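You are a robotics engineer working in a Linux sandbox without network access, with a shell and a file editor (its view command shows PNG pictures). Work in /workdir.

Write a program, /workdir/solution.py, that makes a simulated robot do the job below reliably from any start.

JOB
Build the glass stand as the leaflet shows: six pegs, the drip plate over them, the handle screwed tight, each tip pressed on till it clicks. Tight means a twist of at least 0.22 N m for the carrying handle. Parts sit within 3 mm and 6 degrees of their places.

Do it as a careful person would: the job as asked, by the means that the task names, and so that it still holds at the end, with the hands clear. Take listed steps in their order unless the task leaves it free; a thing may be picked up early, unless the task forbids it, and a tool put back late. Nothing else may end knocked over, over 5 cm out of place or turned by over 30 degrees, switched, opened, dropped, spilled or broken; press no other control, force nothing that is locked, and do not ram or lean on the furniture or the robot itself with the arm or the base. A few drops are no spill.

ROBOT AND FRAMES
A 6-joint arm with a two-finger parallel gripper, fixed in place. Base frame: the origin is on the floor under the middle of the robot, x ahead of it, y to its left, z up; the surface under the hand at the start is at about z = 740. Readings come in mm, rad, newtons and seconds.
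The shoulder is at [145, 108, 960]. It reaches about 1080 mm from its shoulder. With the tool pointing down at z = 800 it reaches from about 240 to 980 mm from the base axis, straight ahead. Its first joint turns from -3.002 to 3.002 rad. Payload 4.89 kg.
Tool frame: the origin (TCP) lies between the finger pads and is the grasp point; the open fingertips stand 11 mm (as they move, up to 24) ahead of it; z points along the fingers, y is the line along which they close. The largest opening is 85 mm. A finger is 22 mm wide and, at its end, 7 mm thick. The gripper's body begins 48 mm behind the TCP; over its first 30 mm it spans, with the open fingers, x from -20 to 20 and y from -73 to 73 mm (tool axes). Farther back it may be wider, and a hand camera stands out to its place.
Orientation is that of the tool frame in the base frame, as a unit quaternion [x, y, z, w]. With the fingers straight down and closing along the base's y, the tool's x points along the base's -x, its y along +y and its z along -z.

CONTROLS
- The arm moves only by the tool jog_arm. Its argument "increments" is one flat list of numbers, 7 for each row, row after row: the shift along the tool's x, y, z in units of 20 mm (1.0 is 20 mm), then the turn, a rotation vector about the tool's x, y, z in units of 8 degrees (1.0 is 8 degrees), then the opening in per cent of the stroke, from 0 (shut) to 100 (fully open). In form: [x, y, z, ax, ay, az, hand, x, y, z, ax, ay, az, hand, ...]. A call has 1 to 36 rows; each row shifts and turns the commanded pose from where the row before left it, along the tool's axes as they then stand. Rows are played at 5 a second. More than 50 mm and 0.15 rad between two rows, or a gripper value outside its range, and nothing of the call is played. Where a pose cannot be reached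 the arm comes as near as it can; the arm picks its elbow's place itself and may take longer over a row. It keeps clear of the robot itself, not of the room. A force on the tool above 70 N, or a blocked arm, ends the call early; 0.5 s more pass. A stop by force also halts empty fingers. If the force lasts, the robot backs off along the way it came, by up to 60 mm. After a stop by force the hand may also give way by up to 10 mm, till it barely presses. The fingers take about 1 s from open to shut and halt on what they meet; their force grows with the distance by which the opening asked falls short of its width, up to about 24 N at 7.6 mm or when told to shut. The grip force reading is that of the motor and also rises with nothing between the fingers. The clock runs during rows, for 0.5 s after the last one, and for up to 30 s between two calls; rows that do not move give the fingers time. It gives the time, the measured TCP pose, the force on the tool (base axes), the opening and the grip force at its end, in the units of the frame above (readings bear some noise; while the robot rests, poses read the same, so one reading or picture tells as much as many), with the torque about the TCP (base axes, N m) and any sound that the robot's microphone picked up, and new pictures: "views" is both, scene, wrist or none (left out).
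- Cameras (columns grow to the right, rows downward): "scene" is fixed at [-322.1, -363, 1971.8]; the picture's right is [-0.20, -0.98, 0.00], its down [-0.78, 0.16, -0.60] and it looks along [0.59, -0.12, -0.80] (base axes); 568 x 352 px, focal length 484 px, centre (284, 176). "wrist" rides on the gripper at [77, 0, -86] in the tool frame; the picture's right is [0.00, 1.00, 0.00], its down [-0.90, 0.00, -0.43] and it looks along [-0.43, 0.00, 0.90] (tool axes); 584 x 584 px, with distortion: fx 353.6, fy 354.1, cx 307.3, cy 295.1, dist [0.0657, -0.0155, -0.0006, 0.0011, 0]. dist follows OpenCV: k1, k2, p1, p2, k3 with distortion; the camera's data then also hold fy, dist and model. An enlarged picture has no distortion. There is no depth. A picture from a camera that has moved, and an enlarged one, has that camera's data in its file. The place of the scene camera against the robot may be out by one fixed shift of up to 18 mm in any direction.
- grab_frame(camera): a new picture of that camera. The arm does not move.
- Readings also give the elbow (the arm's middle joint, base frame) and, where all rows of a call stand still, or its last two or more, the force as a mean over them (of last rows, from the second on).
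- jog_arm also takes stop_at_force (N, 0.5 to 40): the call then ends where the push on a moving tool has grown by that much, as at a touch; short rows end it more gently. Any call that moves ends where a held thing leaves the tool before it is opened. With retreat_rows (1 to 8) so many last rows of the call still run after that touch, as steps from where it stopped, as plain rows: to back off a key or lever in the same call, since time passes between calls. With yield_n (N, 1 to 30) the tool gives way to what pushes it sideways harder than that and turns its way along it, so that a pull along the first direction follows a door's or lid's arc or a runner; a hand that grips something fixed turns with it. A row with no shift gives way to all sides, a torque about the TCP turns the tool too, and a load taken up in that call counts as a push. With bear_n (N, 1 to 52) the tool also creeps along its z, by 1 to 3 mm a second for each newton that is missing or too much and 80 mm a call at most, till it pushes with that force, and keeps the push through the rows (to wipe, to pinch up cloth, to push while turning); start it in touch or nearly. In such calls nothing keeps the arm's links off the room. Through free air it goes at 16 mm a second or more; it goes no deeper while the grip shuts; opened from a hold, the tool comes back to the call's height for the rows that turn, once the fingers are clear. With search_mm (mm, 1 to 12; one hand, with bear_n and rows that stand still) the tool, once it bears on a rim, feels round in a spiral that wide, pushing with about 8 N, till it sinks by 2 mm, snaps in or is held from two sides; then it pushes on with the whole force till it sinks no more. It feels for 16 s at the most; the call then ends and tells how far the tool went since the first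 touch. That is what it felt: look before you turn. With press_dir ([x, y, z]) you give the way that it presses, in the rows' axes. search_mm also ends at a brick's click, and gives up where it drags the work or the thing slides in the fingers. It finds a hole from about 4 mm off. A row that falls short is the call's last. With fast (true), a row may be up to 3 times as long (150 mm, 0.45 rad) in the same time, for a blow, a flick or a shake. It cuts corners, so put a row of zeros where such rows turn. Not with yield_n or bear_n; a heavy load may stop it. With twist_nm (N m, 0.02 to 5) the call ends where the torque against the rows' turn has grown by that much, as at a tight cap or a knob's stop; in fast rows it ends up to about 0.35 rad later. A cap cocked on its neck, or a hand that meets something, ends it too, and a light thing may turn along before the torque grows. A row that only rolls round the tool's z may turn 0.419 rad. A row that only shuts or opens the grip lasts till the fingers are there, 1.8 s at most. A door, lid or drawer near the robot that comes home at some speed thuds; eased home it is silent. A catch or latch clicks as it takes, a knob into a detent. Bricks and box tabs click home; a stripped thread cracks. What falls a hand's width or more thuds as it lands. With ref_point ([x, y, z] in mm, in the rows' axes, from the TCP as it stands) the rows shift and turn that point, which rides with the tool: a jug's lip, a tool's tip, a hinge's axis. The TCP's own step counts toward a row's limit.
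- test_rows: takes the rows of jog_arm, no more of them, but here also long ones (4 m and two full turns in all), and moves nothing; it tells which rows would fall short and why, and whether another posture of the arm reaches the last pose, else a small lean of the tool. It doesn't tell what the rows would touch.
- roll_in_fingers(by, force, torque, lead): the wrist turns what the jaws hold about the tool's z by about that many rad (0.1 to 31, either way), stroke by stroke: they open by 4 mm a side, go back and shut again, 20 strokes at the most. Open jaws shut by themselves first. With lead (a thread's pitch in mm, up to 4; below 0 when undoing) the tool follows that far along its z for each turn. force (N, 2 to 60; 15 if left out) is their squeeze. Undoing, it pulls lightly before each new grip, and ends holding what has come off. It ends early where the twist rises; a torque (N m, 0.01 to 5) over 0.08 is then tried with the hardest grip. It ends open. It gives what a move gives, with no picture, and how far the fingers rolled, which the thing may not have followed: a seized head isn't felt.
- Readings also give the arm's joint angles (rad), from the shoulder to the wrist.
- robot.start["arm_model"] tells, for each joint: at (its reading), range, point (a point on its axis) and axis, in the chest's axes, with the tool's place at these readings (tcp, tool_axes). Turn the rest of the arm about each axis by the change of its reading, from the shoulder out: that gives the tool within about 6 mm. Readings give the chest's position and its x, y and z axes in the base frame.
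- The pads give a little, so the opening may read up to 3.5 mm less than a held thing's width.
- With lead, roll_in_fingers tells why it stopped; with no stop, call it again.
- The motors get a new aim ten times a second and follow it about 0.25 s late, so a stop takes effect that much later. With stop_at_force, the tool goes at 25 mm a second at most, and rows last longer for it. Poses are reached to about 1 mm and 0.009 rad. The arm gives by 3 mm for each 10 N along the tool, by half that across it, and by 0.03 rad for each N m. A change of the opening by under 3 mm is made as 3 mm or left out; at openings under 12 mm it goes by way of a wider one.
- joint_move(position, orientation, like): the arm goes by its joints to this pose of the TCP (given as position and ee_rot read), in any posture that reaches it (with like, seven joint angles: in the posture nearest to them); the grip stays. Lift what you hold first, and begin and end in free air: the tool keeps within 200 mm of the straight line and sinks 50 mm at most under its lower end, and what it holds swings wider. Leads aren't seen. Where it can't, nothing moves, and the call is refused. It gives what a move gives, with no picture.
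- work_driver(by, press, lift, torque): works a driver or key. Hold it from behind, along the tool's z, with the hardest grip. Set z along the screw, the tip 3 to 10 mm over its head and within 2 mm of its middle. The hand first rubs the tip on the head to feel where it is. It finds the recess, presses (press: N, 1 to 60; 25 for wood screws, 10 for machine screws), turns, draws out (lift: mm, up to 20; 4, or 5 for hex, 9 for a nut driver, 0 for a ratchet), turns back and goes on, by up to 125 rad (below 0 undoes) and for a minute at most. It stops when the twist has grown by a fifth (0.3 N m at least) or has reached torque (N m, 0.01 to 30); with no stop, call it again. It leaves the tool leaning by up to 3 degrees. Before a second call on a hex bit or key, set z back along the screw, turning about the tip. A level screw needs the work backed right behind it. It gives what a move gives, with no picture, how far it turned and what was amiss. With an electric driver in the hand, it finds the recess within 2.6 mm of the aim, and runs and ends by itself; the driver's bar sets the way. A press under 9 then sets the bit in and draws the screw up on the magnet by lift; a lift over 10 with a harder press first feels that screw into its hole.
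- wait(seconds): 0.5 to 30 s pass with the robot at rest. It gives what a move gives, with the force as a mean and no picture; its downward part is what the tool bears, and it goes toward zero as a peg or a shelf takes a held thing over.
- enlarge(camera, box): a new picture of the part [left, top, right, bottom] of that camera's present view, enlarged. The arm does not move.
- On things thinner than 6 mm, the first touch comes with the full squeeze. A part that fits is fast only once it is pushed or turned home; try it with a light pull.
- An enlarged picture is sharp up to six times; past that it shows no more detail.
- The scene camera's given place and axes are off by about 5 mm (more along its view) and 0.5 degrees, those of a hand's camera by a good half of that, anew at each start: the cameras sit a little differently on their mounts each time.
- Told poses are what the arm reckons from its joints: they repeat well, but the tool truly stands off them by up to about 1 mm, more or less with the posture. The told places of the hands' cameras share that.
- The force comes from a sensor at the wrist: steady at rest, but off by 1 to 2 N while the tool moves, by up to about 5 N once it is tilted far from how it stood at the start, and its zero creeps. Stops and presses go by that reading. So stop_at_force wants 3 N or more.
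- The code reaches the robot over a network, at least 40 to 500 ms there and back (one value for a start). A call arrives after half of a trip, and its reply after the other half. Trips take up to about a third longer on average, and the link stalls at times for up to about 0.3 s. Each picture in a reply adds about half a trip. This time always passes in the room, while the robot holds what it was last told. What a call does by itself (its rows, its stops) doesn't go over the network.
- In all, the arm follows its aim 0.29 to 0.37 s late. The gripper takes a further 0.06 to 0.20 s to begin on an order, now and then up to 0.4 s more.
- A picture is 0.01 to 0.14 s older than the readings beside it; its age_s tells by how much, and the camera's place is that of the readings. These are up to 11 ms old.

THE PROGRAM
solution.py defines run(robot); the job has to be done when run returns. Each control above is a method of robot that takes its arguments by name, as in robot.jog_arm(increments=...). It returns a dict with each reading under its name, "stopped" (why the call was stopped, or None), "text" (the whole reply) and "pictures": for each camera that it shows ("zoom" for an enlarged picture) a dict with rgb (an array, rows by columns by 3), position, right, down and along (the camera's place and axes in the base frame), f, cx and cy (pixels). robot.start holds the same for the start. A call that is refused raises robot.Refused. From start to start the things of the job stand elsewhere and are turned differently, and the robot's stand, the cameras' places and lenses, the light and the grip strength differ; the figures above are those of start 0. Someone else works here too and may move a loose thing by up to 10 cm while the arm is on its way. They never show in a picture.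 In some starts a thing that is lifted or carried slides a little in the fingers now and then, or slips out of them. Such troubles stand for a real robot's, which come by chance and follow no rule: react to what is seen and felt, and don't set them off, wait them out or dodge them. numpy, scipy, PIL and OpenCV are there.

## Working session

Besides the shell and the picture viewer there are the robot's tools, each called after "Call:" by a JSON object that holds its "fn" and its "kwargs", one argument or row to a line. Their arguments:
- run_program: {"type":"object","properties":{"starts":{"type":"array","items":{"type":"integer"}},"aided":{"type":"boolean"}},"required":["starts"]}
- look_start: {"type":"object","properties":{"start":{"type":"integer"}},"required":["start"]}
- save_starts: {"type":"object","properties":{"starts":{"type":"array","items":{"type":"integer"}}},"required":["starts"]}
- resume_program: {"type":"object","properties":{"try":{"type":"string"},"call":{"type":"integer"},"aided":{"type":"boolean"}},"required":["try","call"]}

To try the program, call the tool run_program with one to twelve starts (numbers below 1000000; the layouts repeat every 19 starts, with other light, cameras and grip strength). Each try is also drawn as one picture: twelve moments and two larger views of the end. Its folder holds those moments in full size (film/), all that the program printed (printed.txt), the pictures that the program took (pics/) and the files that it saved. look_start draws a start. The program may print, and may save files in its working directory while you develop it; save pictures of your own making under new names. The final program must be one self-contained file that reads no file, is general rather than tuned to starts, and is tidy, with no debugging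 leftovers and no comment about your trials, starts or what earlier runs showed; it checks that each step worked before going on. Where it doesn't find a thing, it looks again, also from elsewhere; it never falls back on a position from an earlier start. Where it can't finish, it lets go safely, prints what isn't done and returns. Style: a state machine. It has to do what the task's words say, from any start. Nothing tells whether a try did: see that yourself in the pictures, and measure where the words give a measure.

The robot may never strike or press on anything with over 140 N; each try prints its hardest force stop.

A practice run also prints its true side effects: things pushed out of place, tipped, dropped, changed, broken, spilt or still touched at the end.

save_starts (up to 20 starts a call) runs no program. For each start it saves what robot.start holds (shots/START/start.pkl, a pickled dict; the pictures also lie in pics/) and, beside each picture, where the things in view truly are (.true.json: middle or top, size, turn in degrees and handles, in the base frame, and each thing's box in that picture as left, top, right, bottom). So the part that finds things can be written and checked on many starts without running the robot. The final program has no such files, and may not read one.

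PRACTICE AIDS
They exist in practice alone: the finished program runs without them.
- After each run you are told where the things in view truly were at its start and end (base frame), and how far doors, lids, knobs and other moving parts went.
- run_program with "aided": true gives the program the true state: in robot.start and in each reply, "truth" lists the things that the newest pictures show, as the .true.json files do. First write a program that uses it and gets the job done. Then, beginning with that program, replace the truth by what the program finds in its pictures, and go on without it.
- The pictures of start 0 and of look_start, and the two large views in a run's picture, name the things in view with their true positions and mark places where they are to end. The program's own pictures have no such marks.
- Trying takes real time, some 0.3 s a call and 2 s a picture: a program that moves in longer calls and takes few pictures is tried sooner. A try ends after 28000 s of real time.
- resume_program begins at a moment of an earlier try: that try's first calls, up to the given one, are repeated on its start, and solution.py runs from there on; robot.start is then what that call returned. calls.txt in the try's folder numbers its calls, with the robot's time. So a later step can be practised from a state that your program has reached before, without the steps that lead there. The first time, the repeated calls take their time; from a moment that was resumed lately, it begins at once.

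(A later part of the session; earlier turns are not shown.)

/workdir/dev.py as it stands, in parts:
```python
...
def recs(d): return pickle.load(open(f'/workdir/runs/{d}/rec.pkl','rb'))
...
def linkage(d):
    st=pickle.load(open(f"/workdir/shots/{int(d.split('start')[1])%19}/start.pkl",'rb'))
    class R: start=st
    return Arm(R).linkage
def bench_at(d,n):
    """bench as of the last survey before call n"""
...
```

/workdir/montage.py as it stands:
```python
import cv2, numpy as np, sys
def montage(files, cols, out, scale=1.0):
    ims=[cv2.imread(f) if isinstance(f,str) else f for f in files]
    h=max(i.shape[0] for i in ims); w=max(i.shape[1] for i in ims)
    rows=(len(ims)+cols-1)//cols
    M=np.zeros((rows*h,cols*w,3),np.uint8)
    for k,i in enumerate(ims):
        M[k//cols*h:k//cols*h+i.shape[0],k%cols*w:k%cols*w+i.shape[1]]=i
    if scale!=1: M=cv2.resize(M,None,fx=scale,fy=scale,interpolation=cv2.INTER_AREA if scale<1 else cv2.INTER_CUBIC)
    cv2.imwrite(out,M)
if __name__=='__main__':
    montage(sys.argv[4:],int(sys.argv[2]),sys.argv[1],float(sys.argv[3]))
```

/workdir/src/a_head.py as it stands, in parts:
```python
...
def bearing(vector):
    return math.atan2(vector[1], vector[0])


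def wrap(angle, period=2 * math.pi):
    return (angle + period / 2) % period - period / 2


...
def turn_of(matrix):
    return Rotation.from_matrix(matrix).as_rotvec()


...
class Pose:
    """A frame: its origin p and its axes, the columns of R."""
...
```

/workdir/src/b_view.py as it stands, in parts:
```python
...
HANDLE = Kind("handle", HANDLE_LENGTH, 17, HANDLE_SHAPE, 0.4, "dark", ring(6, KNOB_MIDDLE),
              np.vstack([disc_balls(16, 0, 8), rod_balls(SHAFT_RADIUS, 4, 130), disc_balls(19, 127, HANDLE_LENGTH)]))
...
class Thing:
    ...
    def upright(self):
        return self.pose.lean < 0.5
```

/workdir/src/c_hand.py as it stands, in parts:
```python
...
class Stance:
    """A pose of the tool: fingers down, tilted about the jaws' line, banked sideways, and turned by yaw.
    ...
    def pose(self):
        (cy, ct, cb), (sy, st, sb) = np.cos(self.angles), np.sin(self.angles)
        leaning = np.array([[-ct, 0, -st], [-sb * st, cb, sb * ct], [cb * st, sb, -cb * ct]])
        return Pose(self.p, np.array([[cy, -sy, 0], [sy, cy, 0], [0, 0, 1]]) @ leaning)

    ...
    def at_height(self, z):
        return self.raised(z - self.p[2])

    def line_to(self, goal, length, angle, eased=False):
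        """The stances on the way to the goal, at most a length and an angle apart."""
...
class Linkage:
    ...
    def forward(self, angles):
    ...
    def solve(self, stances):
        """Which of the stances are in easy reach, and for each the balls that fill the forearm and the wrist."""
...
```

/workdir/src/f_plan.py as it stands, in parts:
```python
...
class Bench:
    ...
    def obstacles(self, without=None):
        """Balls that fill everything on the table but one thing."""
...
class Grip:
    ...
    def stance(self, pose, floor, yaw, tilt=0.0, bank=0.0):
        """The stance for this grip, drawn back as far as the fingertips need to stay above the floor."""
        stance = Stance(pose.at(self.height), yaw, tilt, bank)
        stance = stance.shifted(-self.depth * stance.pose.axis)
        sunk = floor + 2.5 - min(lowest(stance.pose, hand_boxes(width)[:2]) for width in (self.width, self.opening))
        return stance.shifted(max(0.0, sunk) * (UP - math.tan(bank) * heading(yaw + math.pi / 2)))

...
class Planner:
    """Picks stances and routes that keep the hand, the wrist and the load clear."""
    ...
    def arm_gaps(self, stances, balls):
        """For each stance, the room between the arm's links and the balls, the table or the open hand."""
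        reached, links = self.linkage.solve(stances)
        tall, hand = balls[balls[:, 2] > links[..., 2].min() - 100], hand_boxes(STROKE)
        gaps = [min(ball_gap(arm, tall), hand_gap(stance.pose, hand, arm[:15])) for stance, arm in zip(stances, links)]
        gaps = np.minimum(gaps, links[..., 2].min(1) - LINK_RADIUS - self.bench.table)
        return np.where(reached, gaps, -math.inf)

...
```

```bash
cd /workdir && cat src/g_job.py
```

```text
# ---------------------------------------------------------------- the job

class State(Enum):
    LOCATE = "locate"
    CALIBRATE = "calibrate"
    SURVEY = "survey"
    CHOOSE = "choose"
    FETCH = "fetch"
    SET_DOWN = "set_down"
    SET_PEG = "set_peg"
    SET_PLATE = "set_plate"
    SET_HANDLE = "set_handle"
    TIGHTEN = "tighten"
    SET_TIP = "set_tip"
    PRESS_HOME = "press_home"
    RECOVER = "recover"
    LEAVE = "leave"
    END = "end"


@dataclass(frozen=True)
class Step:
    """How a part goes into the stand.

    A light push leaves it at rest above its seat, give or take the slack. It begins to enter at
    entry above that, and it is measured at hover above that. The hand may tilt by so much.
    """
    state: State
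    rest: float
    slack: float
    entry: float
    hover: float
    tilt: float


STEPS = {PEG: Step(State.SET_PEG, 0, 7.5, PEG_SPIGOT, 25, 0.6),
         PLATE: Step(State.SET_PLATE, 0, 4, PEG_TOP - PLATE_SEAT, 15, 0.2),
         HANDLE: Step(State.SET_HANDLE, THREAD_LENGTH, 3.5, STUD_HEIGHT - HANDLE_SEAT - THREAD_LENGTH, 25, 0.2),
         TIP: Step(State.SET_TIP, 6, 6, PEG_TOP - TIP_SEAT - 6, 45, 0.6)}
OVERVIEW = 360.0
TIGHT_ENOUGH, TIGHT_AIM = 0.3, 0.42
MOST_TROUBLES = 20


class Job:
    """The state machine. Each state is a method that returns the next state or raises Trouble."""

    def __init__(self, robot):
        self.arm = Arm(robot)
        self.bench = Bench()
        self.planner = Planner(self.arm.linkage, self.bench)
        self.calibrated = False
        self.surveyed_for = None
        self.target = None
        self.held = self.hold = self.grip = self.taken_at = None
        self.tried = []
        self.troubles = 0

    def run(self):
        state = State.LOCATE
        while state is not State.END:
            try:
                state = getattr(self, state.value)()
            except (Trouble, ValueError, self.arm.robot.Refused) as trouble:
                print(f"{state.value}: {trouble}")
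                state = self.after_trouble(state)
        self.report()

    def after_trouble(self, state):
        """Notes what was tried, so that something else is tried next, and picks the next state."""
        self.troubles += 1
        self.planner.failed += self.tried
        self.tried = []
        if state is State.FETCH:
            self.bench.missed.append(replace(self.target))
        if state is State.LEAVE:
            return State.END
        return State.RECOVER if self.troubles < MOST_TROUBLES else State.LEAVE

    def report(self):
        bench = self.bench
        left = [f"{len(bench.vacant(kind))} x {kind.name}" for kind in STEPS if bench.vacant(kind)]
        if bench.fitted[HANDLE] and not bench.tight:
            left.append("screwing the handle tight")
        if bench.fitted[TIP] - bench.clicked:
            left.append(f"pressing home {len(bench.fitted[TIP] - bench.clicked)} x tip")
        print("Not done: " + ", ".join(left) + "." if left else "The glass stand is built.")

    # Moves that the states share.

    def travel(self, stances, hover=0.0, opening=None):
        """Goes to hover above the first of these stances to which there is a clear way, and returns that one."""
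        arm = self.arm
        load = moved(self.held.kind.balls, self.hold) if self.held else np.zeros((0, 4))
        for stance in stances[:12]:
            self.tried.append(stance)
            route = self.planner.route(arm.stance, stance.raised(hover), max(arm.width, opening or 0), load)
            if route and arm.can_follow(route + [stance, stance.raised(-20)]):
                if opening is not None and opening != arm.opening:
                    arm.move(route.pop(0))
                    arm.opening = opening
                arm.move(*route, pace=0.5 if self.held else 1.0)
                return stance
        raise NoWay("there is no clear way")

    def view_from(self, place, height, yaw):
        """A view from above a place or, if that is out of reach, from near it."""
        stance = Stance(at_height(place, self.bench.table + height), yaw)
        self.travel([stance.shifted(by * heading(bearing(place))) for by in (0, -50, 50, -110, 110, 180)],
                    opening=STROKE)
        return self.arm.look()

    def views_from(self, stations):
        """The views from those of some (place, height, yaw) to which there is a way."""
        views = []
        for station in stations:
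            with contextlib.suppress(NoWay):
                views.append(self.view_from(*station))
        if not views:
            raise Trouble("there is no way to a place to look from")
        return views

    def rise(self):
        """Goes straight up to the height of the overview, or as far as the arm can."""
        arm = self.arm
        for z in np.arange(self.bench.table + OVERVIEW, arm.stance.p[2] + 5, -30):
            if arm.can_follow([arm.stance.at_height(z)]):
                arm.move(arm.stance.at_height(z))
                break

    def touch(self, top):
        """Feels with shut fingers for a top near this point, and returns how much higher it is."""
        arm, expected = self.arm, top + UP * fingertip(0)
        options = [(Stance(expected + 8 * UP, yaw), 0) for yaw in yaws_at(top)]
        arm.settle(self.travel(self.planner.rank(options, 0, arm.stance.yaw, 7), 7, opening=0).raised(7), np.zeros(3))
        if not arm.feel(expected[2] - 12, force=4, step=2):
            raise Trouble("the fingers felt nothing where they should")
        return arm.tool.p[2] - expected[2]

    def push_to_click(self, seated):
        """Pushes ever harder on a tip, which is home at this height of the TCP, and eases off again."""
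        arm, clicks = self.arm, self.arm.clicks
        for force in (15, 24, 34):
            goal = arm.stance.at_height(seated - ARM_GIVE * force)
            arm.play(arm.stance.line_to(goal, 2, 1) + [goal] * 2)
            if arm.clicks > clicks or arm.tool.p[2] < seated + 1.5:
                break
        arm.move(arm.stance.at_height(arm.tool.p[2]))

    def holding(self):
        return self.held is not None and self.arm.width > self.grip.width - GRIP_GIVE

    def check_hold(self):
        if not self.holding():
            raise Trouble(f"the {self.held.kind.name} has left the fingers")

    def let_go(self, opening=None):
        self.arm.set_opening(opening or self.grip.opening)
        self.arm.resume()
        self.held = None

    def look_at_hold(self):
        """Measures how the part sits in the fingers. Returns the view and how far its foot had moved.

        A slide along the line of sight hardly shows, so it is believed only if it fits clearly better.
        """
        self.check_hold()
        kind, view, expected = self.held.kind, self.arm.look(), self.arm.tool @ self.hold
        doubt = {PLATE: (3, 3, 3, 0.03, 0.03, 0.05), TIP: (3, 0.5, 2, 0, 0, 0)}.get(kind, (2, 0.5, 3, 0.005, 0.05, 0))

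        def best_fit(guesses):
            return max((fit_part([view], kind.shape, Pose(expected.p - sag * UP, expected.R), doubt, self.grip.height,
                                 spans) for sag, spans in guesses), key=lambda fit: fit[1])

        stayed, slid = best_fit([(0, NARROW), (0, WIDE)]), best_fit((sag, WIDE) for sag in (-7, 7, 14, 21))
        pose, quality = slid if slid[1] > stayed[1] + 0.1 else stayed
        if quality < kind.least_fit:
            raise Trouble(f"the {kind.name} is not seen in the fingers as it was taken")
        self.hold = self.arm.tool.inverse() @ pose
        view.hide_part(kind, pose)
        return view, np.linalg.norm(pose.p - expected.p)

    def bring(self, options, hover):
        """Carries the part to hover above the best of some (foot, yaw, drawback), and measures it there.

        Returns the chosen foot, the yaw and the last view.
        """
        for _ in range(3):
            stances = [(placing(self.hold, foot, yaw), drawback) for foot, yaw, drawback in options]
            chosen = self.travel(self.planner.rank(stances, self.grip.opening, self.arm.stance.yaw, hover), hover)
            foot = chosen.pose.apply(self.hold.p)
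            view, slide = self.look_at_hold()
            if slide < 5:
                break
        return foot, chosen.yaw, view

    def lower(self, stance, step, insist):
        """Lowers the part to this stance, and returns whether it got there.

        It is pushed harder only once it has entered; the plate then still has to find the stud.
        If told to insist, it also tries all round the stance.
        """
        arm = self.arm
        pushes = [(5, 0), (10, 0)] + [(5, 3), (20, 0)] * (self.held.kind is PLATE)
        for offset in [np.zeros(3), *ring(3, 0, count=6 * insist)]:
            arm.settle(stance.shifted(offset).raised(step.entry + 5), self.hold.p)
            for force, search in pushes:
                if search:
                    arm.bear(12, search_mm=search)
                    arm.resume()
                met = arm.feel(stance.p[2] - step.slack - 5, force, step=3)
                self.check_hold()
                above = arm.tool.p[2] - stance.p[2]
                if not met or above < step.slack:
                    return met
                if above > step.entry - 4:
                    break
            arm.move(arm.stance.at_height(stance.p[2] + step.entry + 5), pace=0.5)
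        return False

    def plate_yaw(self):
        """A yaw at which the held plate's holes are over the pegs."""
        return self.bench.base.yaw - (Stance(UP, 0).pose @ self.hold).yaw

    def insert(self, place, yaws):
        """Carries the part above its seat, measures both and lowers it; where it snags, from another side.

        yaws are the (yaw, drawback) pairs to choose from. Returns the stance that it was lowered to.
        """
        bench, kind = self.bench, self.held.kind
        step = STEPS[kind]
        for attempt in range(4):
            expected = bench.seat(kind, place).at(step.rest)
            _, yaw, view = self.bring([(expected, *choice) for choice in yaws], step.entry + step.hover)
            if kind is PLATE:
                yaw += wrap(self.plate_yaw() - yaw, SIXTH)
            elif not bench.follow_stand([view], error=0.5):
                raise Trouble("the stand is no longer where it was")
            foot = bench.seat(kind, place).at(step.rest)
            stance = placing(self.hold, foot, yaw)
            if apart(foot, expected) < 5 and self.lower(stance, step, insist=attempt > 0):
                bench.fitted[kind].add(place)
                return stance
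            yaws = [(other, drawback + 10 * (abs(other - yaw) < 0.6)) for other, drawback in yaws]
        raise Trouble(f"the {kind.name} did not go down to its seat")

    def ways_to_take(self, thing):
        return self.planner.ways_to_take(thing, self.arm.stance.yaw)

    def approach(self, thing):
        """Hovers over a thing and measures it, till it stays where it was seen. Returns the grip and the stance."""
        for _ in range(3):
            ways, before = self.ways_to_take(thing), thing.pose
            if not ways:
                raise Trouble(f"there is no room to take the {thing.kind.name}")
            chosen = self.travel([stance for _, stance in ways], ways[0][0].hover, ways[0][0].opening)
            grip = next(grip for grip, stance in ways if stance is chosen)
            views = [self.arm.look()]
            pose, quality = fit_resting(views, thing.kind, before, WIDE)
            if quality < thing.kind.least_fit or thing.kind.likeness(views, pose) < 0.4:
                raise Trouble(f"the {thing.kind.name} is no longer where it was seen")
            thing.pose = pose
            if apart(pose.at(grip.height), before.at(grip.height)) < 4 and pose.axis @ before.axis > 0.97:
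                return grip, min((stance for other, stance, _ in grasps(thing, self.bench.table) if other == grip),
                                 key=lambda stance: np.abs(stance.angles - chosen.angles).sum())
        raise Trouble(f"the views of the {thing.kind.name} do not agree")

    def reach_round(self, thing, stance):
        """Lowers the open fingers round a thing. The force reading is rough, so it takes two stops to give up."""
        for _ in range(2):
            if not self.arm.feel(stance.p[2], step=5) or self.arm.tool.p[2] < stance.p[2] + 3:
                return
        raise Trouble(f"the fingers met something on their way to the {thing.kind.name}")

    def close_on(self, thing, grip):
        """Shuts the fingers on a thing and checks by their width that they hold it."""
        arm = self.arm
        arm.set_opening(0)
        if not -GRIP_GIVE < arm.width - grip.width < 2:
            raise Trouble(f"the fingers closed to {arm.width:.1f} mm on the {thing.kind.name}")
        self.held, self.grip, self.hold = thing, grip, arm.tool.inverse() @ thing.pose
        if thing.kind is not PLATE:
            axis = unit(self.hold.axis * [1, 0, 1])
            self.hold = Pose(self.hold.at(grip.height) * [1, 0, 1] - axis * grip.height,
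                             np.column_stack([np.cross([0, 1, 0], axis), [0, 1, 0], axis]))

    def take_knob(self, yaw):
        arm, grip = self.arm, UPRIGHT_GRIPS[HANDLE]
        handle = Thing(HANDLE, self.bench.seat(HANDLE))
        stance = Stance(handle.pose.at(grip.height + grip.depth + 2), yaw)
        if apart(arm.stance.p, stance.p) > 6 or arm.opening != grip.opening:
            self.travel([stance], grip.hover, grip.opening)
            self.reach_round(handle, stance)
        arm.settle(stance, np.zeros(3))
        self.close_on(handle, grip)

    def screw(self, yaw):
        """Turns the held handle to this yaw or till it bites, and then in small steps. Returns the twist reached."""
        arm, rest, most = self.arm, self.arm.twist, 0.0
        bitten = arm.play(arm.stance.line_to(replace(arm.stance, yaw=yaw), 1, 0.2), bear_n=4, twist_nm=0.15)
        arm.resume()
        for _ in range(10 if bitten else 0):
            arm.play([replace(arm.stance, yaw=arm.stance.yaw - 0.05)] * 2)
            rising, most = arm.twist - rest > most, max(most, arm.twist - rest)
            if most > (TIGHT_AIM if rising else TIGHT_ENOUGH):
                break
        return most

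    def put_back(self):
        """Sets down what the fingers still hold, if it can be done where it was taken, opens them and rises."""
        arm, origin, self.taken_at = self.arm, self.taken_at, None
        arm.ease_off()
        if self.holding() and origin:
            self.travel([origin], 45)
            if self.held.kind is PEG:
                self.lower(placing(self.hold, self.held.pose.p, origin.yaw), STEPS[PEG], insist=True)
        if self.holding():
            arm.feel(self.bench.table, step=3)
        self.let_go(arm.opening or min(arm.width + 18, STROKE))
        self.rise()

    # The states.

    def locate(self):
        """Finds the base from above, first where the scene camera suggests it."""
        bench = self.bench
        bench.base = None
        self.rise()
        scene = self.arm.look("scene")
        hints = wheel_spots([scene], Grid((300, 0), 900, 6), bench.table, BASE)
        places = [hint for hint in hints if 350 < np.linalg.norm(hint) < 900]
        for place in places + [600 * heading(angle) for angle in (-0.7, -1.4, 0, 0.7, 1.4)]:
            with contextlib.suppress(NoWay):
                view = self.view_from(place, OVERVIEW, bearing(place))
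                bench.base = find_wheel([view], Grid(place, 400, 3), bench.table, BASE)
            if bench.base is not None:
                return State.CALIBRATE
        raise Trouble("the base was not found")

    def calibrate(self):
        """Feels the base's height, and fits its place and the camera's seat to views from all round."""
        arm, bench = self.arm, self.bench
        centre, ahead = bench.base.p, bearing(bench.base.p)
        stations = (1.7, 60, 300), (1.7, 0, 180), (-2.0, 0, 180), (-2.0, 60, 300), (0, 0, 180)
        views = self.views_from((centre + back * heading(ahead + yaw), height, ahead + yaw)
                                for yaw, back, height in stations)
        table = bench.table + self.touch(centre + 45 * heading(ahead) + UP * BASE_HEIGHT)
        pose, quality = fit_part(views, BASE.shape, Pose(at_height(centre, table), bench.base.R), (5, 5, 0, 0, 0, 0.05),
                                 spans=WIDE, mount_doubt=(2.5, 2.5, 4, 0.004, 0.004, 0.004))
        if quality < 0.6:
            raise Trouble("the views of the base do not agree")
        bench.table, bench.base, arm.mount, self.calibrated = table, pose, views[0].mount, True
        return State.SURVEY

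    def survey(self):
        """Looks over the table and the stand; while something is missing, from further places too."""
        bench, views, found = self.bench, [], False
        ahead, reach = bearing(bench.base.p), np.linalg.norm(bench.base.p[:2])
        rounds = [[(reach - 30, angle, 1) for angle in (0.42, 0.08, -0.26, -0.6)],
                  [(reach + 90, angle, -1) for angle in (-0.5, -0.15, 0.2, 0.55)],
                  [(reach - 170, angle, 1) for angle in (0.8, 0.25, -0.35, -0.95)]]
        for stations in rounds:
            views += self.views_from((radius * heading(ahead + angle), OVERVIEW, ahead + angle + way * math.pi / 2)
                                     for radius, angle, way in stations)
            found = bench.follow_stand(views, error=3) or bench.find_stand(views)
            if found:
                bench.inspect(views)
                bench.chart(views)
                if not any(bench.short_of(kind) for kind in STEPS):
                    break
        if not found:
            raise Trouble("the stand was not found")
        self.surveyed_for = bench.needed()
        return State.CHOOSE

    def choose(self):
        """Picks the next part by the leaflet's order or, if there is no room to take one, a tip that is in the way."""
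        bench, kind, self.tried = self.bench, self.bench.needed(), []
        if bench.fitted[HANDLE] and not bench.tight:
            return State.TIGHTEN
        if kind is not self.surveyed_for:
            return State.SURVEY
        if kind is None:
            return State.PRESS_HOME if bench.fitted[TIP] - bench.clicked else State.LEAVE
        parts = sorted((thing for thing in bench.loose if thing.kind is kind),
                       key=lambda thing: (bench.misses(thing), not thing.upright, apart(thing.middle, bench.base.p)))
        if not parts:
            raise Trouble(f"no {kind.name} was found")
        tips = [thing for thing in bench.loose if thing.kind is TIP and apart(thing.middle, parts[0].middle) < 100]
        self.target = next(filter(self.ways_to_take, parts + tips), parts[0])
        return State.FETCH

    def fetch(self):
        """Takes the chosen part."""
        arm, thing = self.arm, self.target
        grip, stance = self.approach(thing)
        arm.settle(stance.raised(min(grip.hover, 42)), UP * grip.depth)
        self.reach_round(thing, stance)
        self.close_on(thing, grip)
        self.bench.loose.remove(thing)
        self.taken_at = stance
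        if thing.kind is self.bench.needed() and abs(upright_tilt(self.hold)) < STEPS[thing.kind].tilt:
            return STEPS[thing.kind].state
        return State.SET_DOWN

    def set_down(self):
        """Leaves the part at a free place: out of the way, or where it can be taken as its step needs."""
        arm, bench, kind = self.arm, self.bench, self.held.kind
        away = 0 if kind is bench.needed() else 200
        foot, yaw, _ = self.bring(self.planner.places_to_leave(self.held, self.hold, away), 45)
        stance = placing(self.hold, foot, yaw)
        arm.move(stance.raised(12), pace=0.5)
        if not arm.feel(stance.p[2] - 10, force=4, step=2) or arm.tool.p[2] > stance.p[2] + 8:
            raise Trouble(f"the {kind.name} did not come down on the table")
        self.check_hold()
        left = stance.pose @ self.hold
        pose = Pose.upright(foot, left.yaw) if left.lean < 0.5 else Pose.along(foot, left.axis)
        bench.loose.append(Thing(kind, pose))
        self.let_go(max(self.grip.opening, UPRIGHT_GRIPS[kind].opening))
        return State.CHOOSE

    def set_peg(self):
        bench = self.bench
        place = max(bench.vacant(PEG), key=lambda place: apart(bench.seat(PEG, place).p, self.taken_at.p))
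        self.insert(place, [(yaw, 0) for yaw in yaws_at(bench.base.p)])
        self.let_go()
        return State.CHOOSE

    def set_plate(self):
        self.insert(0, [(yaw, 0) for yaw in yaws_at(self.bench.base.p, SIXTH, self.plate_yaw())])
        self.let_go()
        return State.CHOOSE

    def set_handle(self):
        centre = self.bench.base.p
        self.insert(0, [(yaw, 0) for yaw in yaws_at(centre) if yaw > bearing(centre) + 1])
        self.taken_at = None
        return State.TIGHTEN

    def tighten(self):
        """Turns the handle stroke by stroke till it is tight, and feels whether it is down."""
        bench = self.bench
        swing = self.arm.reply["joint angles"][0] if self.held else bearing(bench.base.p) - 0.25
        self.taken_at = None
        for _ in range(9):
            if self.held is None:
                self.take_knob(swing + 2.6)
            twist = self.screw(swing - 2.3)
            self.let_go()
            if twist > TIGHT_ENOUGH:
                break
        else:
            raise Trouble("the handle does not get tight")
        if self.touch(bench.seat(HANDLE).at(HANDLE_LENGTH)) > 3:
            raise Trouble("the handle is not down on the plate")
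        bench.tight = True
        return State.CHOOSE

    def set_tip(self):
        arm, bench, clicks = self.arm, self.bench, self.arm.clicks
        place = max(bench.vacant(TIP), key=lambda place: np.linalg.norm(bench.seat(TIP, place).p[:2]))
        seat = bench.seat(TIP, place).p
        outward = bearing(seat - bench.base.p)
        stance = self.insert(place, [(yaw, 4 * abs(wrap(yaw - outward))) for yaw in yaws_at(seat)])
        self.taken_at = None
        self.push_to_click(stance.p[2] - STEPS[TIP].rest)
        self.let_go()
        if arm.clicks > clicks:
            bench.clicked.add(place)
        return State.CHOOSE

    def press_home(self):
        """Presses with shut fingers on a tip that is on its peg but was not heard to click."""
        bench = self.bench
        place = min(bench.fitted[TIP] - bench.clicked)
        top = bench.seat(TIP, place).at(TIP_HEIGHT)
        self.touch(top)
        self.push_to_click(top[2] + fingertip(0))
        if self.arm.tool.p[2] > top[2] + fingertip(0) + 2.5:
            raise Trouble("a tip does not go home")
        bench.clicked.add(place)
        return State.CHOOSE

    def recover(self):
        self.put_back()
        return State.SURVEY if self.calibrated else State.LOCATE

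    def leave(self):
        self.put_back()
        return State.END


def run(robot):
    Job(robot).run()
```

```bash
cd /workdir && cat dev.py && cat lg.sh && cat src/z_dev.py && grep -n "#17[0-9]\|#18[0-9]\|#19[0-9]" runs/030_start194/log.txt | cut -c1-260 | head -60
```

```text
import sys,glob,pickle,json,math,os,time
import numpy as np, cv2
from montage import montage
np.set_printoptions(suppress=True,precision=2,linewidth=200)
for f in sorted(glob.glob('/workdir/src/[a-y]_*.py')): exec(compile(open(f).read(),f,'exec'))
RUNS=sorted(glob.glob('/workdir/runs/01[01]_start*'))
def raw(d,n): return pickle.load(open(f'{d}/{n}.pkl','rb'))
def lv(d,n,mount=None,w=85):
    r=raw(d,n); tool=Pose(r['p'],r['R'])
    hid=[tool.apply(b) for b in hand_cover(w)] if 'hand_cover' in globals() and 'dist' in r['pic'] else []
    v=View(r['pic'],mount,hid); v.rgb=r['pic']['rgb']; v.tool=tool; v.truth=r['truth']; return v
def th(v,name): return [t for t in v.truth if t['name']==name]
def draw(v,pose,pieces,size=300,pad=12,free=False):
    pts=np.vstack([s for _,_,s,_ in outline(v,pose,pieces)]); lo=pts.min(0)-pad; hi=pts.max(0)+pad; c=(lo+hi)/2; h=(hi-lo).max()/2; k=size/(2*h)
    M=np.array([[k,0,size/2-k*c[0]],[0,k,size/2-k*c[1]]])
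    src=v.rgb[...,::-1].copy()
    if free: src[v.free==0,2]=160
    im=cv2.warpAffine(src,M,(size,size),flags=cv2.INTER_CUBIC)
    for p in pts: cv2.circle(im,tuple(np.rint((p-c)*k+size/2).astype(int)),1,(0,0,255),-1)
    return im
def resid(v,pose,pieces,span=2):
    out=[]
    for piece,local,spots,normals in outline(v,pose,pieces):
        o,s,seen=find_edges(v,piece,spots,normals,span); k=seen&(s>0.03)
        depth=np.linalg.norm(pose.apply(local)-v.camera.p,axis=1)
        out.append((o*depth/v.focal[0])[k])
    return out
def scene(d):
    st=pickle.load(open(f'{d}/start.pkl','rb')); v=View(st['pictures']['scene']); v.rgb=st['pictures']['scene']['rgb']; v.truth=st.get('truth'); return v
def show(m,lo=0,hi=1):
    im=np.clip((np.nan_to_num(m.astype(float),nan=lo)-lo)/(hi-lo)*255,0,255).astype(np.uint8); im=cv2.cvtColor(im,cv2.COLOR_GRAY2BGR); im[np.isnan(m.astype(float))]=(90,0,0); return im[::-1].copy()
from PIL import Image
def recs(d): return pickle.load(open(f'/workdir/runs/{d}/rec.pkl','rb'))
def picfile(d,n):
    fs=sorted((f for f in glob.glob(f'/workdir/runs/{d}/pics/*.png') if not os.path.basename(f).startswith('000')),key=lambda f:int(os.path.basename(f).split('_')[0]))
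    ns=[r['n'] for r in recs(d)]; return fs[len(fs)-len(ns)+ns.index(n)]
def rv(d,n,mount=None):
    r=next(r for r in recs(d) if r['n']==n); pic=dict(r['pic']); pic['rgb']=np.array(Image.open(picfile(d,n)).convert('RGB'))
    tool=Pose(r['p'],r['R']); v=View(pic,r['mount'] if mount is None else mount,[tool.apply(b) for b in hand_cover(r['w'])]) if r['cam']=='wrist' else View(pic)
    v.rgb=pic['rgb']; v.tool=tool; v.truth=r['truth']; v.rec=r; return v
def linkage(d):
    st=pickle.load(open(f"/workdir/shots/{int(d.split('start')[1])%19}/start.pkl",'rb'))
    class R: start=st
    return Arm(R).linkage
def bench_at(d,n):
    """bench as of the last survey before call n"""
    import re
    txt=open(f'/workdir/runs/{d}/log.txt').read(); m=re.search(r'table ([\d.]+) base \[(.*?)\]',txt)
    b=Bench(); b.table=float(m.group(1)); p=np.array(m.group(2).split(),float)
    cal=[rv(d,r['n']) for r in recs(d) if r['state']=='calibrate']
    b.base=next(x for x in (find_wheel([v],Grid(p,200,3),b.table,BASE) for v in cal[::-1]) if x is not None); b.base.p=p
    groups=[];prev=None
    for r in recs(d):
        if r['n']>n: break
        if r['state']=='survey':
            if prev!='survey' or len(groups[-1])>=4 and r['n']-groups[-1][-1]>4: groups.append([])
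            groups[-1].append(r['n'])
        prev=r['state']
    for g in (groups[:1]+groups[1:][-1:]):
        vs=[rv(d,k) for k in g]; b.inspect(vs); b.chart(vs)
    b.views=vs
    return b
#!/bin/bash
# lg.sh run pattern before after
grep -m${5:-1} -B$3 -A$4 "$2" runs/$1/log.txt | sed "s/'stop_at_force'/saf/; s/; the commanded pose is now the measured one//; s/; 's line, as far along as the tool got//; s/'bear_n'/bear/; s/stopped in row/st/" | cut -c1-${W:-200}


# ================= DEV ONLY =================
import pickle, traceback, time
np.set_printoptions(suppress=True, precision=2, linewidth=200)
LOG = open('log.txt', 'w', buffering=1)
def log(*a): print(*a, file=LOG)
class Spy:
    def __init__(s, r): s.r = r; s.start = r.start; s.Refused = r.Refused; s.n = 0; s.truth = None; s.clock = 0; s.rec = []
    def __getattr__(s, name):
        def call(**k):
            s.n += 1
            o = getattr(s.r, name)(**k)
            s.clock = o.get('clock', s.clock)
            skip = ('clock','position','ee_rot','contact_force','wrist_torque','grip_width','gripper_force','joint angles','elbow','chest','joints allow','truth','mean force')
            txt = ' ; '.join(l for l in o['text'].split('\n') if not l.startswith(skip))[:330]
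            opts = {a: b for a, b in k.items() if a not in ('increments', 'press_dir')}
            if name == 'jog_arm':
                log(f"  #{s.n} [{s.clock}] {len(k['increments'])//7}r g{k['increments'][-1]:.0f} {opts or ''} p{o['position']} F{o['contact_force']} Tz{o['wrist_torque'][2]} w{o['grip_width']} j6 {o['joint angles'][-1]} {txt.replace('the commanded pose now lies on the row','').replace('the force on the tool changed by as much as was asked','touch')}")
            elif name == 'test_rows':
                if 'would fall short' in o['text'][:20]: log(f"  #{s.n} TEST {txt}")
            elif name == 'grab_frame':
                s.truth = o.get('truth'); log(f"  #{s.n} pic")
                pic = dict(o['pictures'][k['camera']]); pic.pop('rgb'); s.rec.append(dict(n=s.n, cam=k['camera'], pic=pic, truth=s.truth, p=JOB.arm.tool.p, R=JOB.arm.tool.R, w=JOB.arm.width, mount=JOB.arm.mount, state=STATE[0], hold=None if JOB.held is None else (JOB.held.kind.name, JOB.hold.p, JOB.hold.R)))
            else: log(f"  #{s.n} {name} {opts} {txt}")
            return o
        return call
NAMES = {PEG: 'chrome peg', PLATE: 'drip plate', HANDLE: 'carrying handle', TIP: 'peg tip', BASE: 'glass stand base'}
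STATE = ['']
def near(kind, pose):
    T = [t for t in SPY.truth or [] if t['name'] == NAMES[kind]]
    if not T: return ''
    c = pose.at(31 if kind is BASE else kind.length / 2); t = min(T, key=lambda t: np.linalg.norm(c - t['centre']))
    return f"err{c - t['centre']} tilt {math.degrees(pose.lean):.1f}/{t['tilt']}"
def wrap_state(name):
    f = getattr(Job, name)
    def g(self):
        STATE[0] = name; t = time.process_time()
        if name != 'choose': log(f"== {name} #{SPY.n} [{SPY.clock}]", self.target.kind.name + str(self.target.middle.round()) if name == 'fetch' else '')
        try: r = f(self)
        except Trouble as e: log('!! TROUBLE', name, e); raise
        except SPY.Refused as e: log('!! REFUSED', name, e); raise
        b = self.bench
        if name == 'calibrate': log('  table', round(b.table, 2), 'base', b.base.p, near(BASE, b.base), 'mount', self.arm.mount[:3], self.arm.mount[3:] * 1000)
        if name == 'survey': log('  fitted', {k.name: sorted(v) for k, v in b.fitted.items()}, 'loose', [(t.kind.name, *t.middle.round().astype(int).tolist(), round(math.degrees(t.pose.lean))) for t in b.loose], 'missing', [k.name for k in STEPS if b.short_of(k)], 'base', b.base.p, near(BASE, b.base), 'cpu', round(time.process_time() - t, 1))
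        return r
    setattr(Job, name, g)
for st in State:
    if st is not State.END: wrap_state(st.value)
_fit = fit_part
def fit_part(views, pieces, guess, *a, **k):
    pose, q = _fit(views, pieces, guess, *a, **k)
    kind = next((kd for kd in NAMES if kd.shape is pieces), None)
    if STATE[0] not in ('survey', 'locate'):
        h = JOB.arm.tool.inverse() @ pose
        log(f"  fit {kind.name if kind else '?'} q{q:.2f} d{pose.p - guess.p} tool{h.p} ax{h.axis[:2] * 1000}", near(kind, pose) if kind else '')
    return pose, q
DROPS = []
STOP = None
_travel = Job.travel; COUNT = {}
def travel(self, stances, hover=0.0, opening=None):
    if self.held is not None and self.held is not COUNT.get('last') and stances:
        COUNT['last'] = self.held; name = self.held.kind.name; COUNT[name] = COUNT.get(name, 0) + 1
        for nm, nth, lift, part, tilt in DROPS:
            if nm == name and nth == COUNT[name]:
                arm = self.arm; arm.move(arm.stance.raised(lift), pace=0.5)
                if part or tilt: arm.move(replace(arm.stance.shifted(at_height(stances[0].p - arm.stance.p, 0) * part), tilt=arm.stance.tilt + tilt), pace=0.5)
                arm.set_opening(self.grip.width + 12); arm.move(arm.stance.raised(40)); arm.set_opening(0); log('TEST DROP', nm, nth, lift, part, tilt)
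                raise Trouble('test drop')
    return _travel(self, stances, hover, opening)
Job.travel = travel
_choose = Job.choose
def choose(self):
    if STOP and not self.bench.vacant(STOP) and self.surveyed_for is not STOP: return State.END
    return _choose(self)
Job.choose = choose
#EXP
def run(robot):
    global JOB, SPY
    SPY = Spy(robot); JOB = Job(SPY)
    try: JOB.run()
    except Exception: traceback.print_exc(); log(traceback.format_exc())
    finally: pickle.dump(SPY.rec, open('rec.pkl', 'wb'))
    log('END troubles', JOB.troubles, 'calls', SPY.n, 'clock', SPY.clock, 'cpu', round(time.process_time()))
216:  #171 [308.8] 14r g100  p[367.4, -594.2, 1100.9] F[0.0, 0.6, -0.2] Tz-0.01 w85.3 j6 -1.845 
217:  #172 pic
218:  #174 [312.8] 14r g100  p[148.6, -682.9, 1101.5] F[0.2, 0.3, 0.1] Tz0.01 w85.3 j6 -1.854 
219:  #175 pic
221:== fetch #175 [312.8] handle[ 343. -414.  757.]
222:  #177 [317.6] 2r g100  p[148.2, -682.7, 1100.6] F[0.3, 0.4, 0.3] Tz0.01 w85.3 j6 -1.854 
223:  #178 [321.8] 17r g40  p[356.8, -412.8, 881.4] F[0.2, 0.2, 0.7] Tz0.03 w34.4 j6 -1.147 
224:  #179 pic
226:  #180 [323.9] 5r g40  p[356.2, -411.2, 812.2] F[-0.2, 0.5, 1.1] Tz0.05 w34.4 j6 -1.126 
227:  #181 [326.4] 9r g40 {'stop_at_force': 5} p[356.3, -410.9, 770.9] F[-0.6, 0.3, 0.9] Tz0.06 w34.4 j6 -1.117 
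228:  #182 [328.2] 2r g0  p[356.3, -410.9, 770.9] F[-0.3, 0.3, 0.7] Tz0.06 w13.2 j6 -1.119 
229:== set_down #182 [328.2] 
230:  #184 [336.4] 36r g0  p[647.1, -281.5, 896.6] F[-1.6, -0.9, -3.0] Tz0.13 w13.2 j6 -0.506 
231:  #185 [337.8] 3r g0  p[647.1, -281.3, 875.8] F[-2.1, -0.5, -3.3] Tz0.06 w13.2 j6 -0.506 
232:  #186 pic
239:  #188 [341.6] 12r g0  p[644.8, -251.2, 872.2] F[-2.1, -0.7, -3.0] Tz0.1 w13.2 j6 -0.41 
240:  #189 pic
247:  #190 [343.6] 4r g0  p[642.4, -251.0, 839.6] F[-2.4, -1.0, -3.0] Tz0.15 w13.2 j6 -0.367 
248:  #191 [345.8] 11r g0 {'stop_at_force': 4} p[642.5, -250.7, 829.1] F[-1.8, -1.6, -1.8] Tz0.19 w13.2 j6 -0.367 stopped in row 8: touch; 's line, as far along as the tool got
249:  #192 [347.8] 2r g71  p[642.5, -250.6, 829.0] F[-2.4, -1.1, -2.3] Tz0.15 w60.5 j6 -0.367 
250:== fetch #192 [347.8] handle[ 660. -251.  816.]
252:== recover #192 [347.8] 
253:  #193 [349.2] 2r g71  p[642.5, -250.6, 829.0] F[-2.2, -1.3, -2.1] Tz0.19 w60.5 j6 -0.367 
254:  #195 [352.4] 11r g71  p[641.7, -250.1, 1100.9] F[-2.0, -1.1, -2.8] Tz0.14 w60.5 j6 -0.367 
255:== survey #195 [352.4] 
257:== recover #195 [352.4] 
258:  #196 [354.1] 2r g71  p[641.8, -250.1, 1100.8] F[-2.0, -0.8, -2.9] Tz0.1 w60.5 j6 -0.367 
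259:== survey #196 [354.1] 
261:== recover #196 [354.1] 
262:  #197 [355.8] 2r g71  p[641.7, -250.1, 1100.8] F[-2.1, -0.9, -2.9] Tz0.12 w60.5 j6 -0.367 
263:== survey #197 [355.8] 
265:== recover #197 [355.8] 
266:  #198 [357.4] 2r g71  p[641.7, -250.1, 1100.8] F[-2.1, -0.7, -2.9] Tz0.09 w60.5 j6 -0.367 
267:== survey #198 [357.4] 
269:== recover #198 [357.4] 
270:  #199 [359.1] 2r g71  p[641.7, -250.1, 1100.8] F[-1.9, -0.9, -3.1] Tz0.12 w60.5 j6 -0.367 
271:== survey #199 [359.1] 
273:== recover #199 [359.1] 
```

```bash
cd /workdir && sed -n 218,256p runs/030_start194/log.txt | cut -c1-260; cat > t80.py <<'EOF'
from dev import *
d='030_start194'
L=linkage(d); b=bench_at(d,175)
r=[r for r in recs(d) if r['n']==189][0]
frame=r['R']
yaw=math.atan2(-frame[0,1],frame[1,1]); tilt=math.atan2(frame[2,0],-frame[2,2])
print(yaw,tilt,r['p'],r['hold'])
b.loose=[t for t in b.loose if t.kind is not HANDLE]+[Thing(HANDLE,Pose.upright([660,-251,740]))]
P=Planner(L,b)
def diag(stances):
    places, frames = np.array([s.p for s in stances]), np.array([s.pose.R for s in stances])
    self=L
    swing = np.array([wrap(bearing(s.p) - bearing(self.stance.p)) for s in stances])
    angles = np.tile(self.rest, (len(stances), 1))
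    angles[:, 0] += swing
    angles[:, 5] += swing - np.array([s.yaw - self.stance.yaw for s in stances])
    for _ in range(14):
        points, axes, tcp, tool = self.forward(angles)
        miss = np.hstack([(places - tcp) / 300, turn_of(frames @ tool.transpose(0, 2, 1))])
        rates = np.concatenate([np.cross(axes, tcp[:, None] - points) / 300, axes], 2)
        step = np.linalg.solve(rates @ rates.transpose(0, 2, 1) + 1e-3 * np.eye(6), rates @ miss[..., None])[..., 0]
        angles += step / np.maximum(1, np.abs(step).max(1, keepdims=True) / 0.35)
    g=P.arm_gaps(stances,b.obstacles())
    for s,a,m,gg in zip(stances,angles,miss,g): print(s.p,s.angles,a,round(np.abs(m).max(),3),round(gg,1))
print(L.limits)
s=Stance(np.array([642.5,-250.6,829]),yaw,tilt)
diag([s.at_height(z) for z in range(829,1250,30)])
print()
s2=s.at_height(1100)
diag(s2.line_to(replace(s2,tilt=0),100,0.12))
EOF
python3 t80.py
```

```text
  #174 [312.8] 14r g100  p[148.6, -682.9, 1101.5] F[0.2, 0.3, 0.1] Tz0.01 w85.3 j6 -1.854 
  #175 pic
  fitted {'peg': [0, 1, 2, 3, 4, 5], 'drip plate': [0], 'handle': [], 'tip': []} loose [('handle', 343, -414, 757, 87), ('tip', 394, -869, 751, 0), ('tip', 229, -676, 751, 0), ('tip', 227, -569, 751, 0), ('tip', 328, -511, 751, 0), ('tip', 312, -644, 751, 0), 
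== fetch #175 [312.8] handle[ 343. -414.  757.]
  #177 [317.6] 2r g100  p[148.2, -682.7, 1100.6] F[0.3, 0.4, 0.3] Tz0.01 w85.3 j6 -1.854 
  #178 [321.8] 17r g40  p[356.8, -412.8, 881.4] F[0.2, 0.2, 0.7] Tz0.03 w34.4 j6 -1.147 
  #179 pic
  fit handle q0.60 d[-0.83  3.16 -0.03] tool[ 40.02   4.23 151.73] ax[-916.69  -24.52] 
  #180 [323.9] 5r g40  p[356.2, -411.2, 812.2] F[-0.2, 0.5, 1.1] Tz0.05 w34.4 j6 -1.126 
  #181 [326.4] 9r g40 {'stop_at_force': 5} p[356.3, -410.9, 770.9] F[-0.6, 0.3, 0.9] Tz0.06 w34.4 j6 -1.117 
  #182 [328.2] 2r g0  p[356.3, -410.9, 770.9] F[-0.3, 0.3, 0.7] Tz0.06 w13.2 j6 -1.119 
== set_down #182 [328.2] 
  #184 [336.4] 36r g0  p[647.1, -281.5, 896.6] F[-1.6, -0.9, -3.0] Tz0.13 w13.2 j6 -0.506 
  #185 [337.8] 3r g0  p[647.1, -281.3, 875.8] F[-2.1, -0.5, -3.3] Tz0.06 w13.2 j6 -0.506 
  #186 pic
  fit handle q0.65 d[-4.79 -0.05  2.11] tool[77.93 -0.07 42.68] ax[-945.83    1.56] 
  fit handle q0.70 d[-5.24  0.01  2.31] tool[77.92  0.   42.18] ax[-946.38    1.4 ] 
  fit handle q0.35 d[-0.6  -0.06  0.07] tool[71.7  -0.05 44.52] ax[-922.88    0.18] 
  fit handle q0.66 d[-2.48 -0.85  4.83] tool[80.91 -0.87 46.51] ax[-925.28    7.  ] 
  fit handle q0.30 d[-3.9   0.71 -0.41] tool[92.7   0.67 50.12] ax[-930.91   -2.75] 
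  fit handle q0.30 d[-1.97 -0.28  0.18] tool[97.79 -0.34 54.46] ax[-923.13    2.75] 
  #188 [341.6] 12r g0  p[644.8, -251.2, 872.2] F[-2.1, -0.7, -3.0] Tz0.1 w13.2 j6 -0.41 
  #189 pic
  fit handle q0.78 d[-1.48  0.19 -0.12] tool[78.51  0.19 40.82] ax[-959.55    0.65] 
  fit handle q0.73 d[-1.23  0.18 -0.13] tool[78.44  0.18 41.06] ax[-957.89    0.92] 
  fit handle q0.40 d[-2.27  0.35 -1.5 ] tool[73.45  0.35 38.25] ax[-952.74    0.47] 
  fit handle q0.65 d[-3.04  0.18  4.11] tool[81.64  0.18 40.24] ax[-952.43    2.06] 
  fit handle q0.40 d[-0.95  0.37  0.65] tool[90.85  0.37 45.59] ax[-946.06    0.02] 
  fit handle q0.28 d[-1.05  0.32  0.3 ] tool[97.84  0.32 47.89] ax[-947.43    0.14] 
  #190 [343.6] 4r g0  p[642.4, -251.0, 839.6] F[-2.4, -1.0, -3.0] Tz0.15 w13.2 j6 -0.367 
  #191 [345.8] 11r g0 {'stop_at_force': 4} p[642.5, -250.7, 829.1] F[-1.8, -1.6, -1.8] Tz0.19 w13.2 j6 -0.367 stopped in row 8: touch; 's line, as far along as the tool got
  #192 [347.8] 2r g71  p[642.5, -250.6, 829.0] F[-2.4, -1.1, -2.3] Tz0.15 w60.5 j6 -0.367 
== fetch #192 [347.8] handle[ 660. -251.  816.]
!! TROUBLE fetch there is no clear way
== recover #192 [347.8] 
  #193 [349.2] 2r g71  p[642.5, -250.6, 829.0] F[-2.2, -1.3, -2.1] Tz0.19 w60.5 j6 -0.367 
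  #195 [352.4] 11r g71  p[641.7, -250.1, 1100.9] F[-2.0, -1.1, -2.8] Tz0.14 w60.5 j6 -0.367 
== survey #195 [352.4] 
!! TROUBLE survey there is no way to a place to look from
-0.0 -1.2414283399284896 [ 644.8 -251.2  872.2] ('handle', array([77.92,  0.  , 42.18]), array([[-0.32,  0.  , -0.95],
       [-0.  ,  1.  ,  0.  ],
       [ 0.95,  0.  , -0.32]]))
[[-2.97  2.97]
 [-1.66  1.95]
 [ 0.03  2.86]
 [-1.15  4.76]
 [-2.97  2.97]
 [-3.05  3.05]]
[ 642.5 -250.6  829. ] [-0.   -1.24  0.  ] [-0.93  0.94  2.15  4.14  0.71 -0.41] 0.0 28.3
[ 642.5 -250.6  859. ] [-0.   -1.24  0.  ] [-0.93  0.85  2.18  4.08  0.71 -0.41] 0.0 58.3
[ 642.5 -250.6  889. ] [-0.   -1.24  0.  ] [-0.93  0.77  2.2   4.02  0.71 -0.41] 0.0 88.3
[ 642.5 -250.6  919. ] [-0.   -1.24  0.  ] [-0.93  0.68  2.22  3.95  0.71 -0.41] 0.0 118.3
[ 642.5 -250.6  949. ] [-0.   -1.24  0.  ] [-0.93  0.59  2.22  3.87  0.71 -0.41] 0.0 148.3
[ 642.5 -250.6  979. ] [-0.   -1.24  0.  ] [-0.93  0.51  2.23  3.79  0.71 -0.41] 0.0 176.3
[ 642.5 -250.6 1009. ] [-0.   -1.24  0.  ] [-0.93  0.43  2.22  3.7   0.71 -0.41] 0.0 196.9
[ 642.5 -250.6 1039. ] [-0.   -1.24  0.  ] [-0.93  0.36  2.21  3.61  0.71 -0.41] 0.0 219.2
[ 642.5 -250.6 1069. ] [-0.   -1.24  0.  ] [-0.93  0.28  2.19  3.52  0.71 -0.41] 0.0 242.8
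[ 642.5 -250.6 1099. ] [-0.   -1.24  0.  ] [-0.93  0.22  2.16  3.43  0.71 -0.41] 0.0 267.5
[ 642.5 -250.6 1129. ] [-0.   -1.24  0.  ] [-0.93  0.16  2.13  3.34  0.71 -0.41] 0.0 292.9
[ 642.5 -250.6 1159. ] [-0.   -1.24  0.  ] [-0.93  0.11  2.09  3.26  0.71 -0.41] 0.0 319.1
[ 642.5 -250.6 1189. ] [-0.   -1.24  0.  ] [-0.93  0.06  2.05  3.17  0.71 -0.41] 0.0 344.0
[ 642.5 -250.6 1219. ] [-0.   -1.24  0.  ] [-0.93  0.03  2.01  3.08  0.71 -0.41] 0.0 366.7
[ 642.5 -250.6 1249. ] [-0.   -1.24  0.  ] [-0.93 -0.    1.95  3.    0.71 -0.41] 0.0 390.2

[ 642.5 -250.6 1100. ] [ 0.   -1.13  0.  ] [-0.91  0.15  2.13  3.2   0.78 -0.5 ] 0.0 332.2
[ 642.5 -250.6 1100. ] [ 0.   -1.02  0.  ] [-0.89  0.1   2.09  2.98  0.85 -0.57] 0.0 364.0
[ 642.5 -250.6 1100. ] [ 0.  -0.9  0. ] [-0.86  0.07  2.03  2.79  0.93 -0.62] 0.0 393.9
[ 642.5 -250.6 1100. ] [ 0.   -0.79  0.  ] [-0.83  0.06  1.96  2.62  1.02 -0.66] 0.0 421.8
[ 642.5 -250.6 1100. ] [ 0.   -0.68  0.  ] [-0.8   0.07  1.88  2.46  1.11 -0.68] 0.0 445.7
[ 642.5 -250.6 1100. ] [ 0.   -0.56  0.  ] [-0.77  0.09  1.8   2.31  1.19 -0.68] 0.0 457.4
[ 642.5 -250.6 1100. ] [ 0.   -0.45  0.  ] [-0.74  0.11  1.71  2.17  1.27 -0.68] 0.0 467.1
[ 642.5 -250.6 1100. ] [ 0.   -0.34  0.  ] [-0.7   0.15  1.62  2.03  1.35 -0.68] 0.0 62.5
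[ 642.5 -250.6 1100. ] [ 0.   -0.23  0.  ] [-0.67  0.2   1.52  1.9   1.43 -0.66] 0.0 59.2
[ 642.5 -250.6 1100. ] [ 0.   -0.11  0.  ] [-0.65  0.25  1.42  1.76  1.5  -0.64] 0.0 56.1
[ 642.5 -250.6 1100. ] [0. 0. 0.] [-0.62  0.31  1.32  1.63  1.57 -0.62] 0.0 53.2
```

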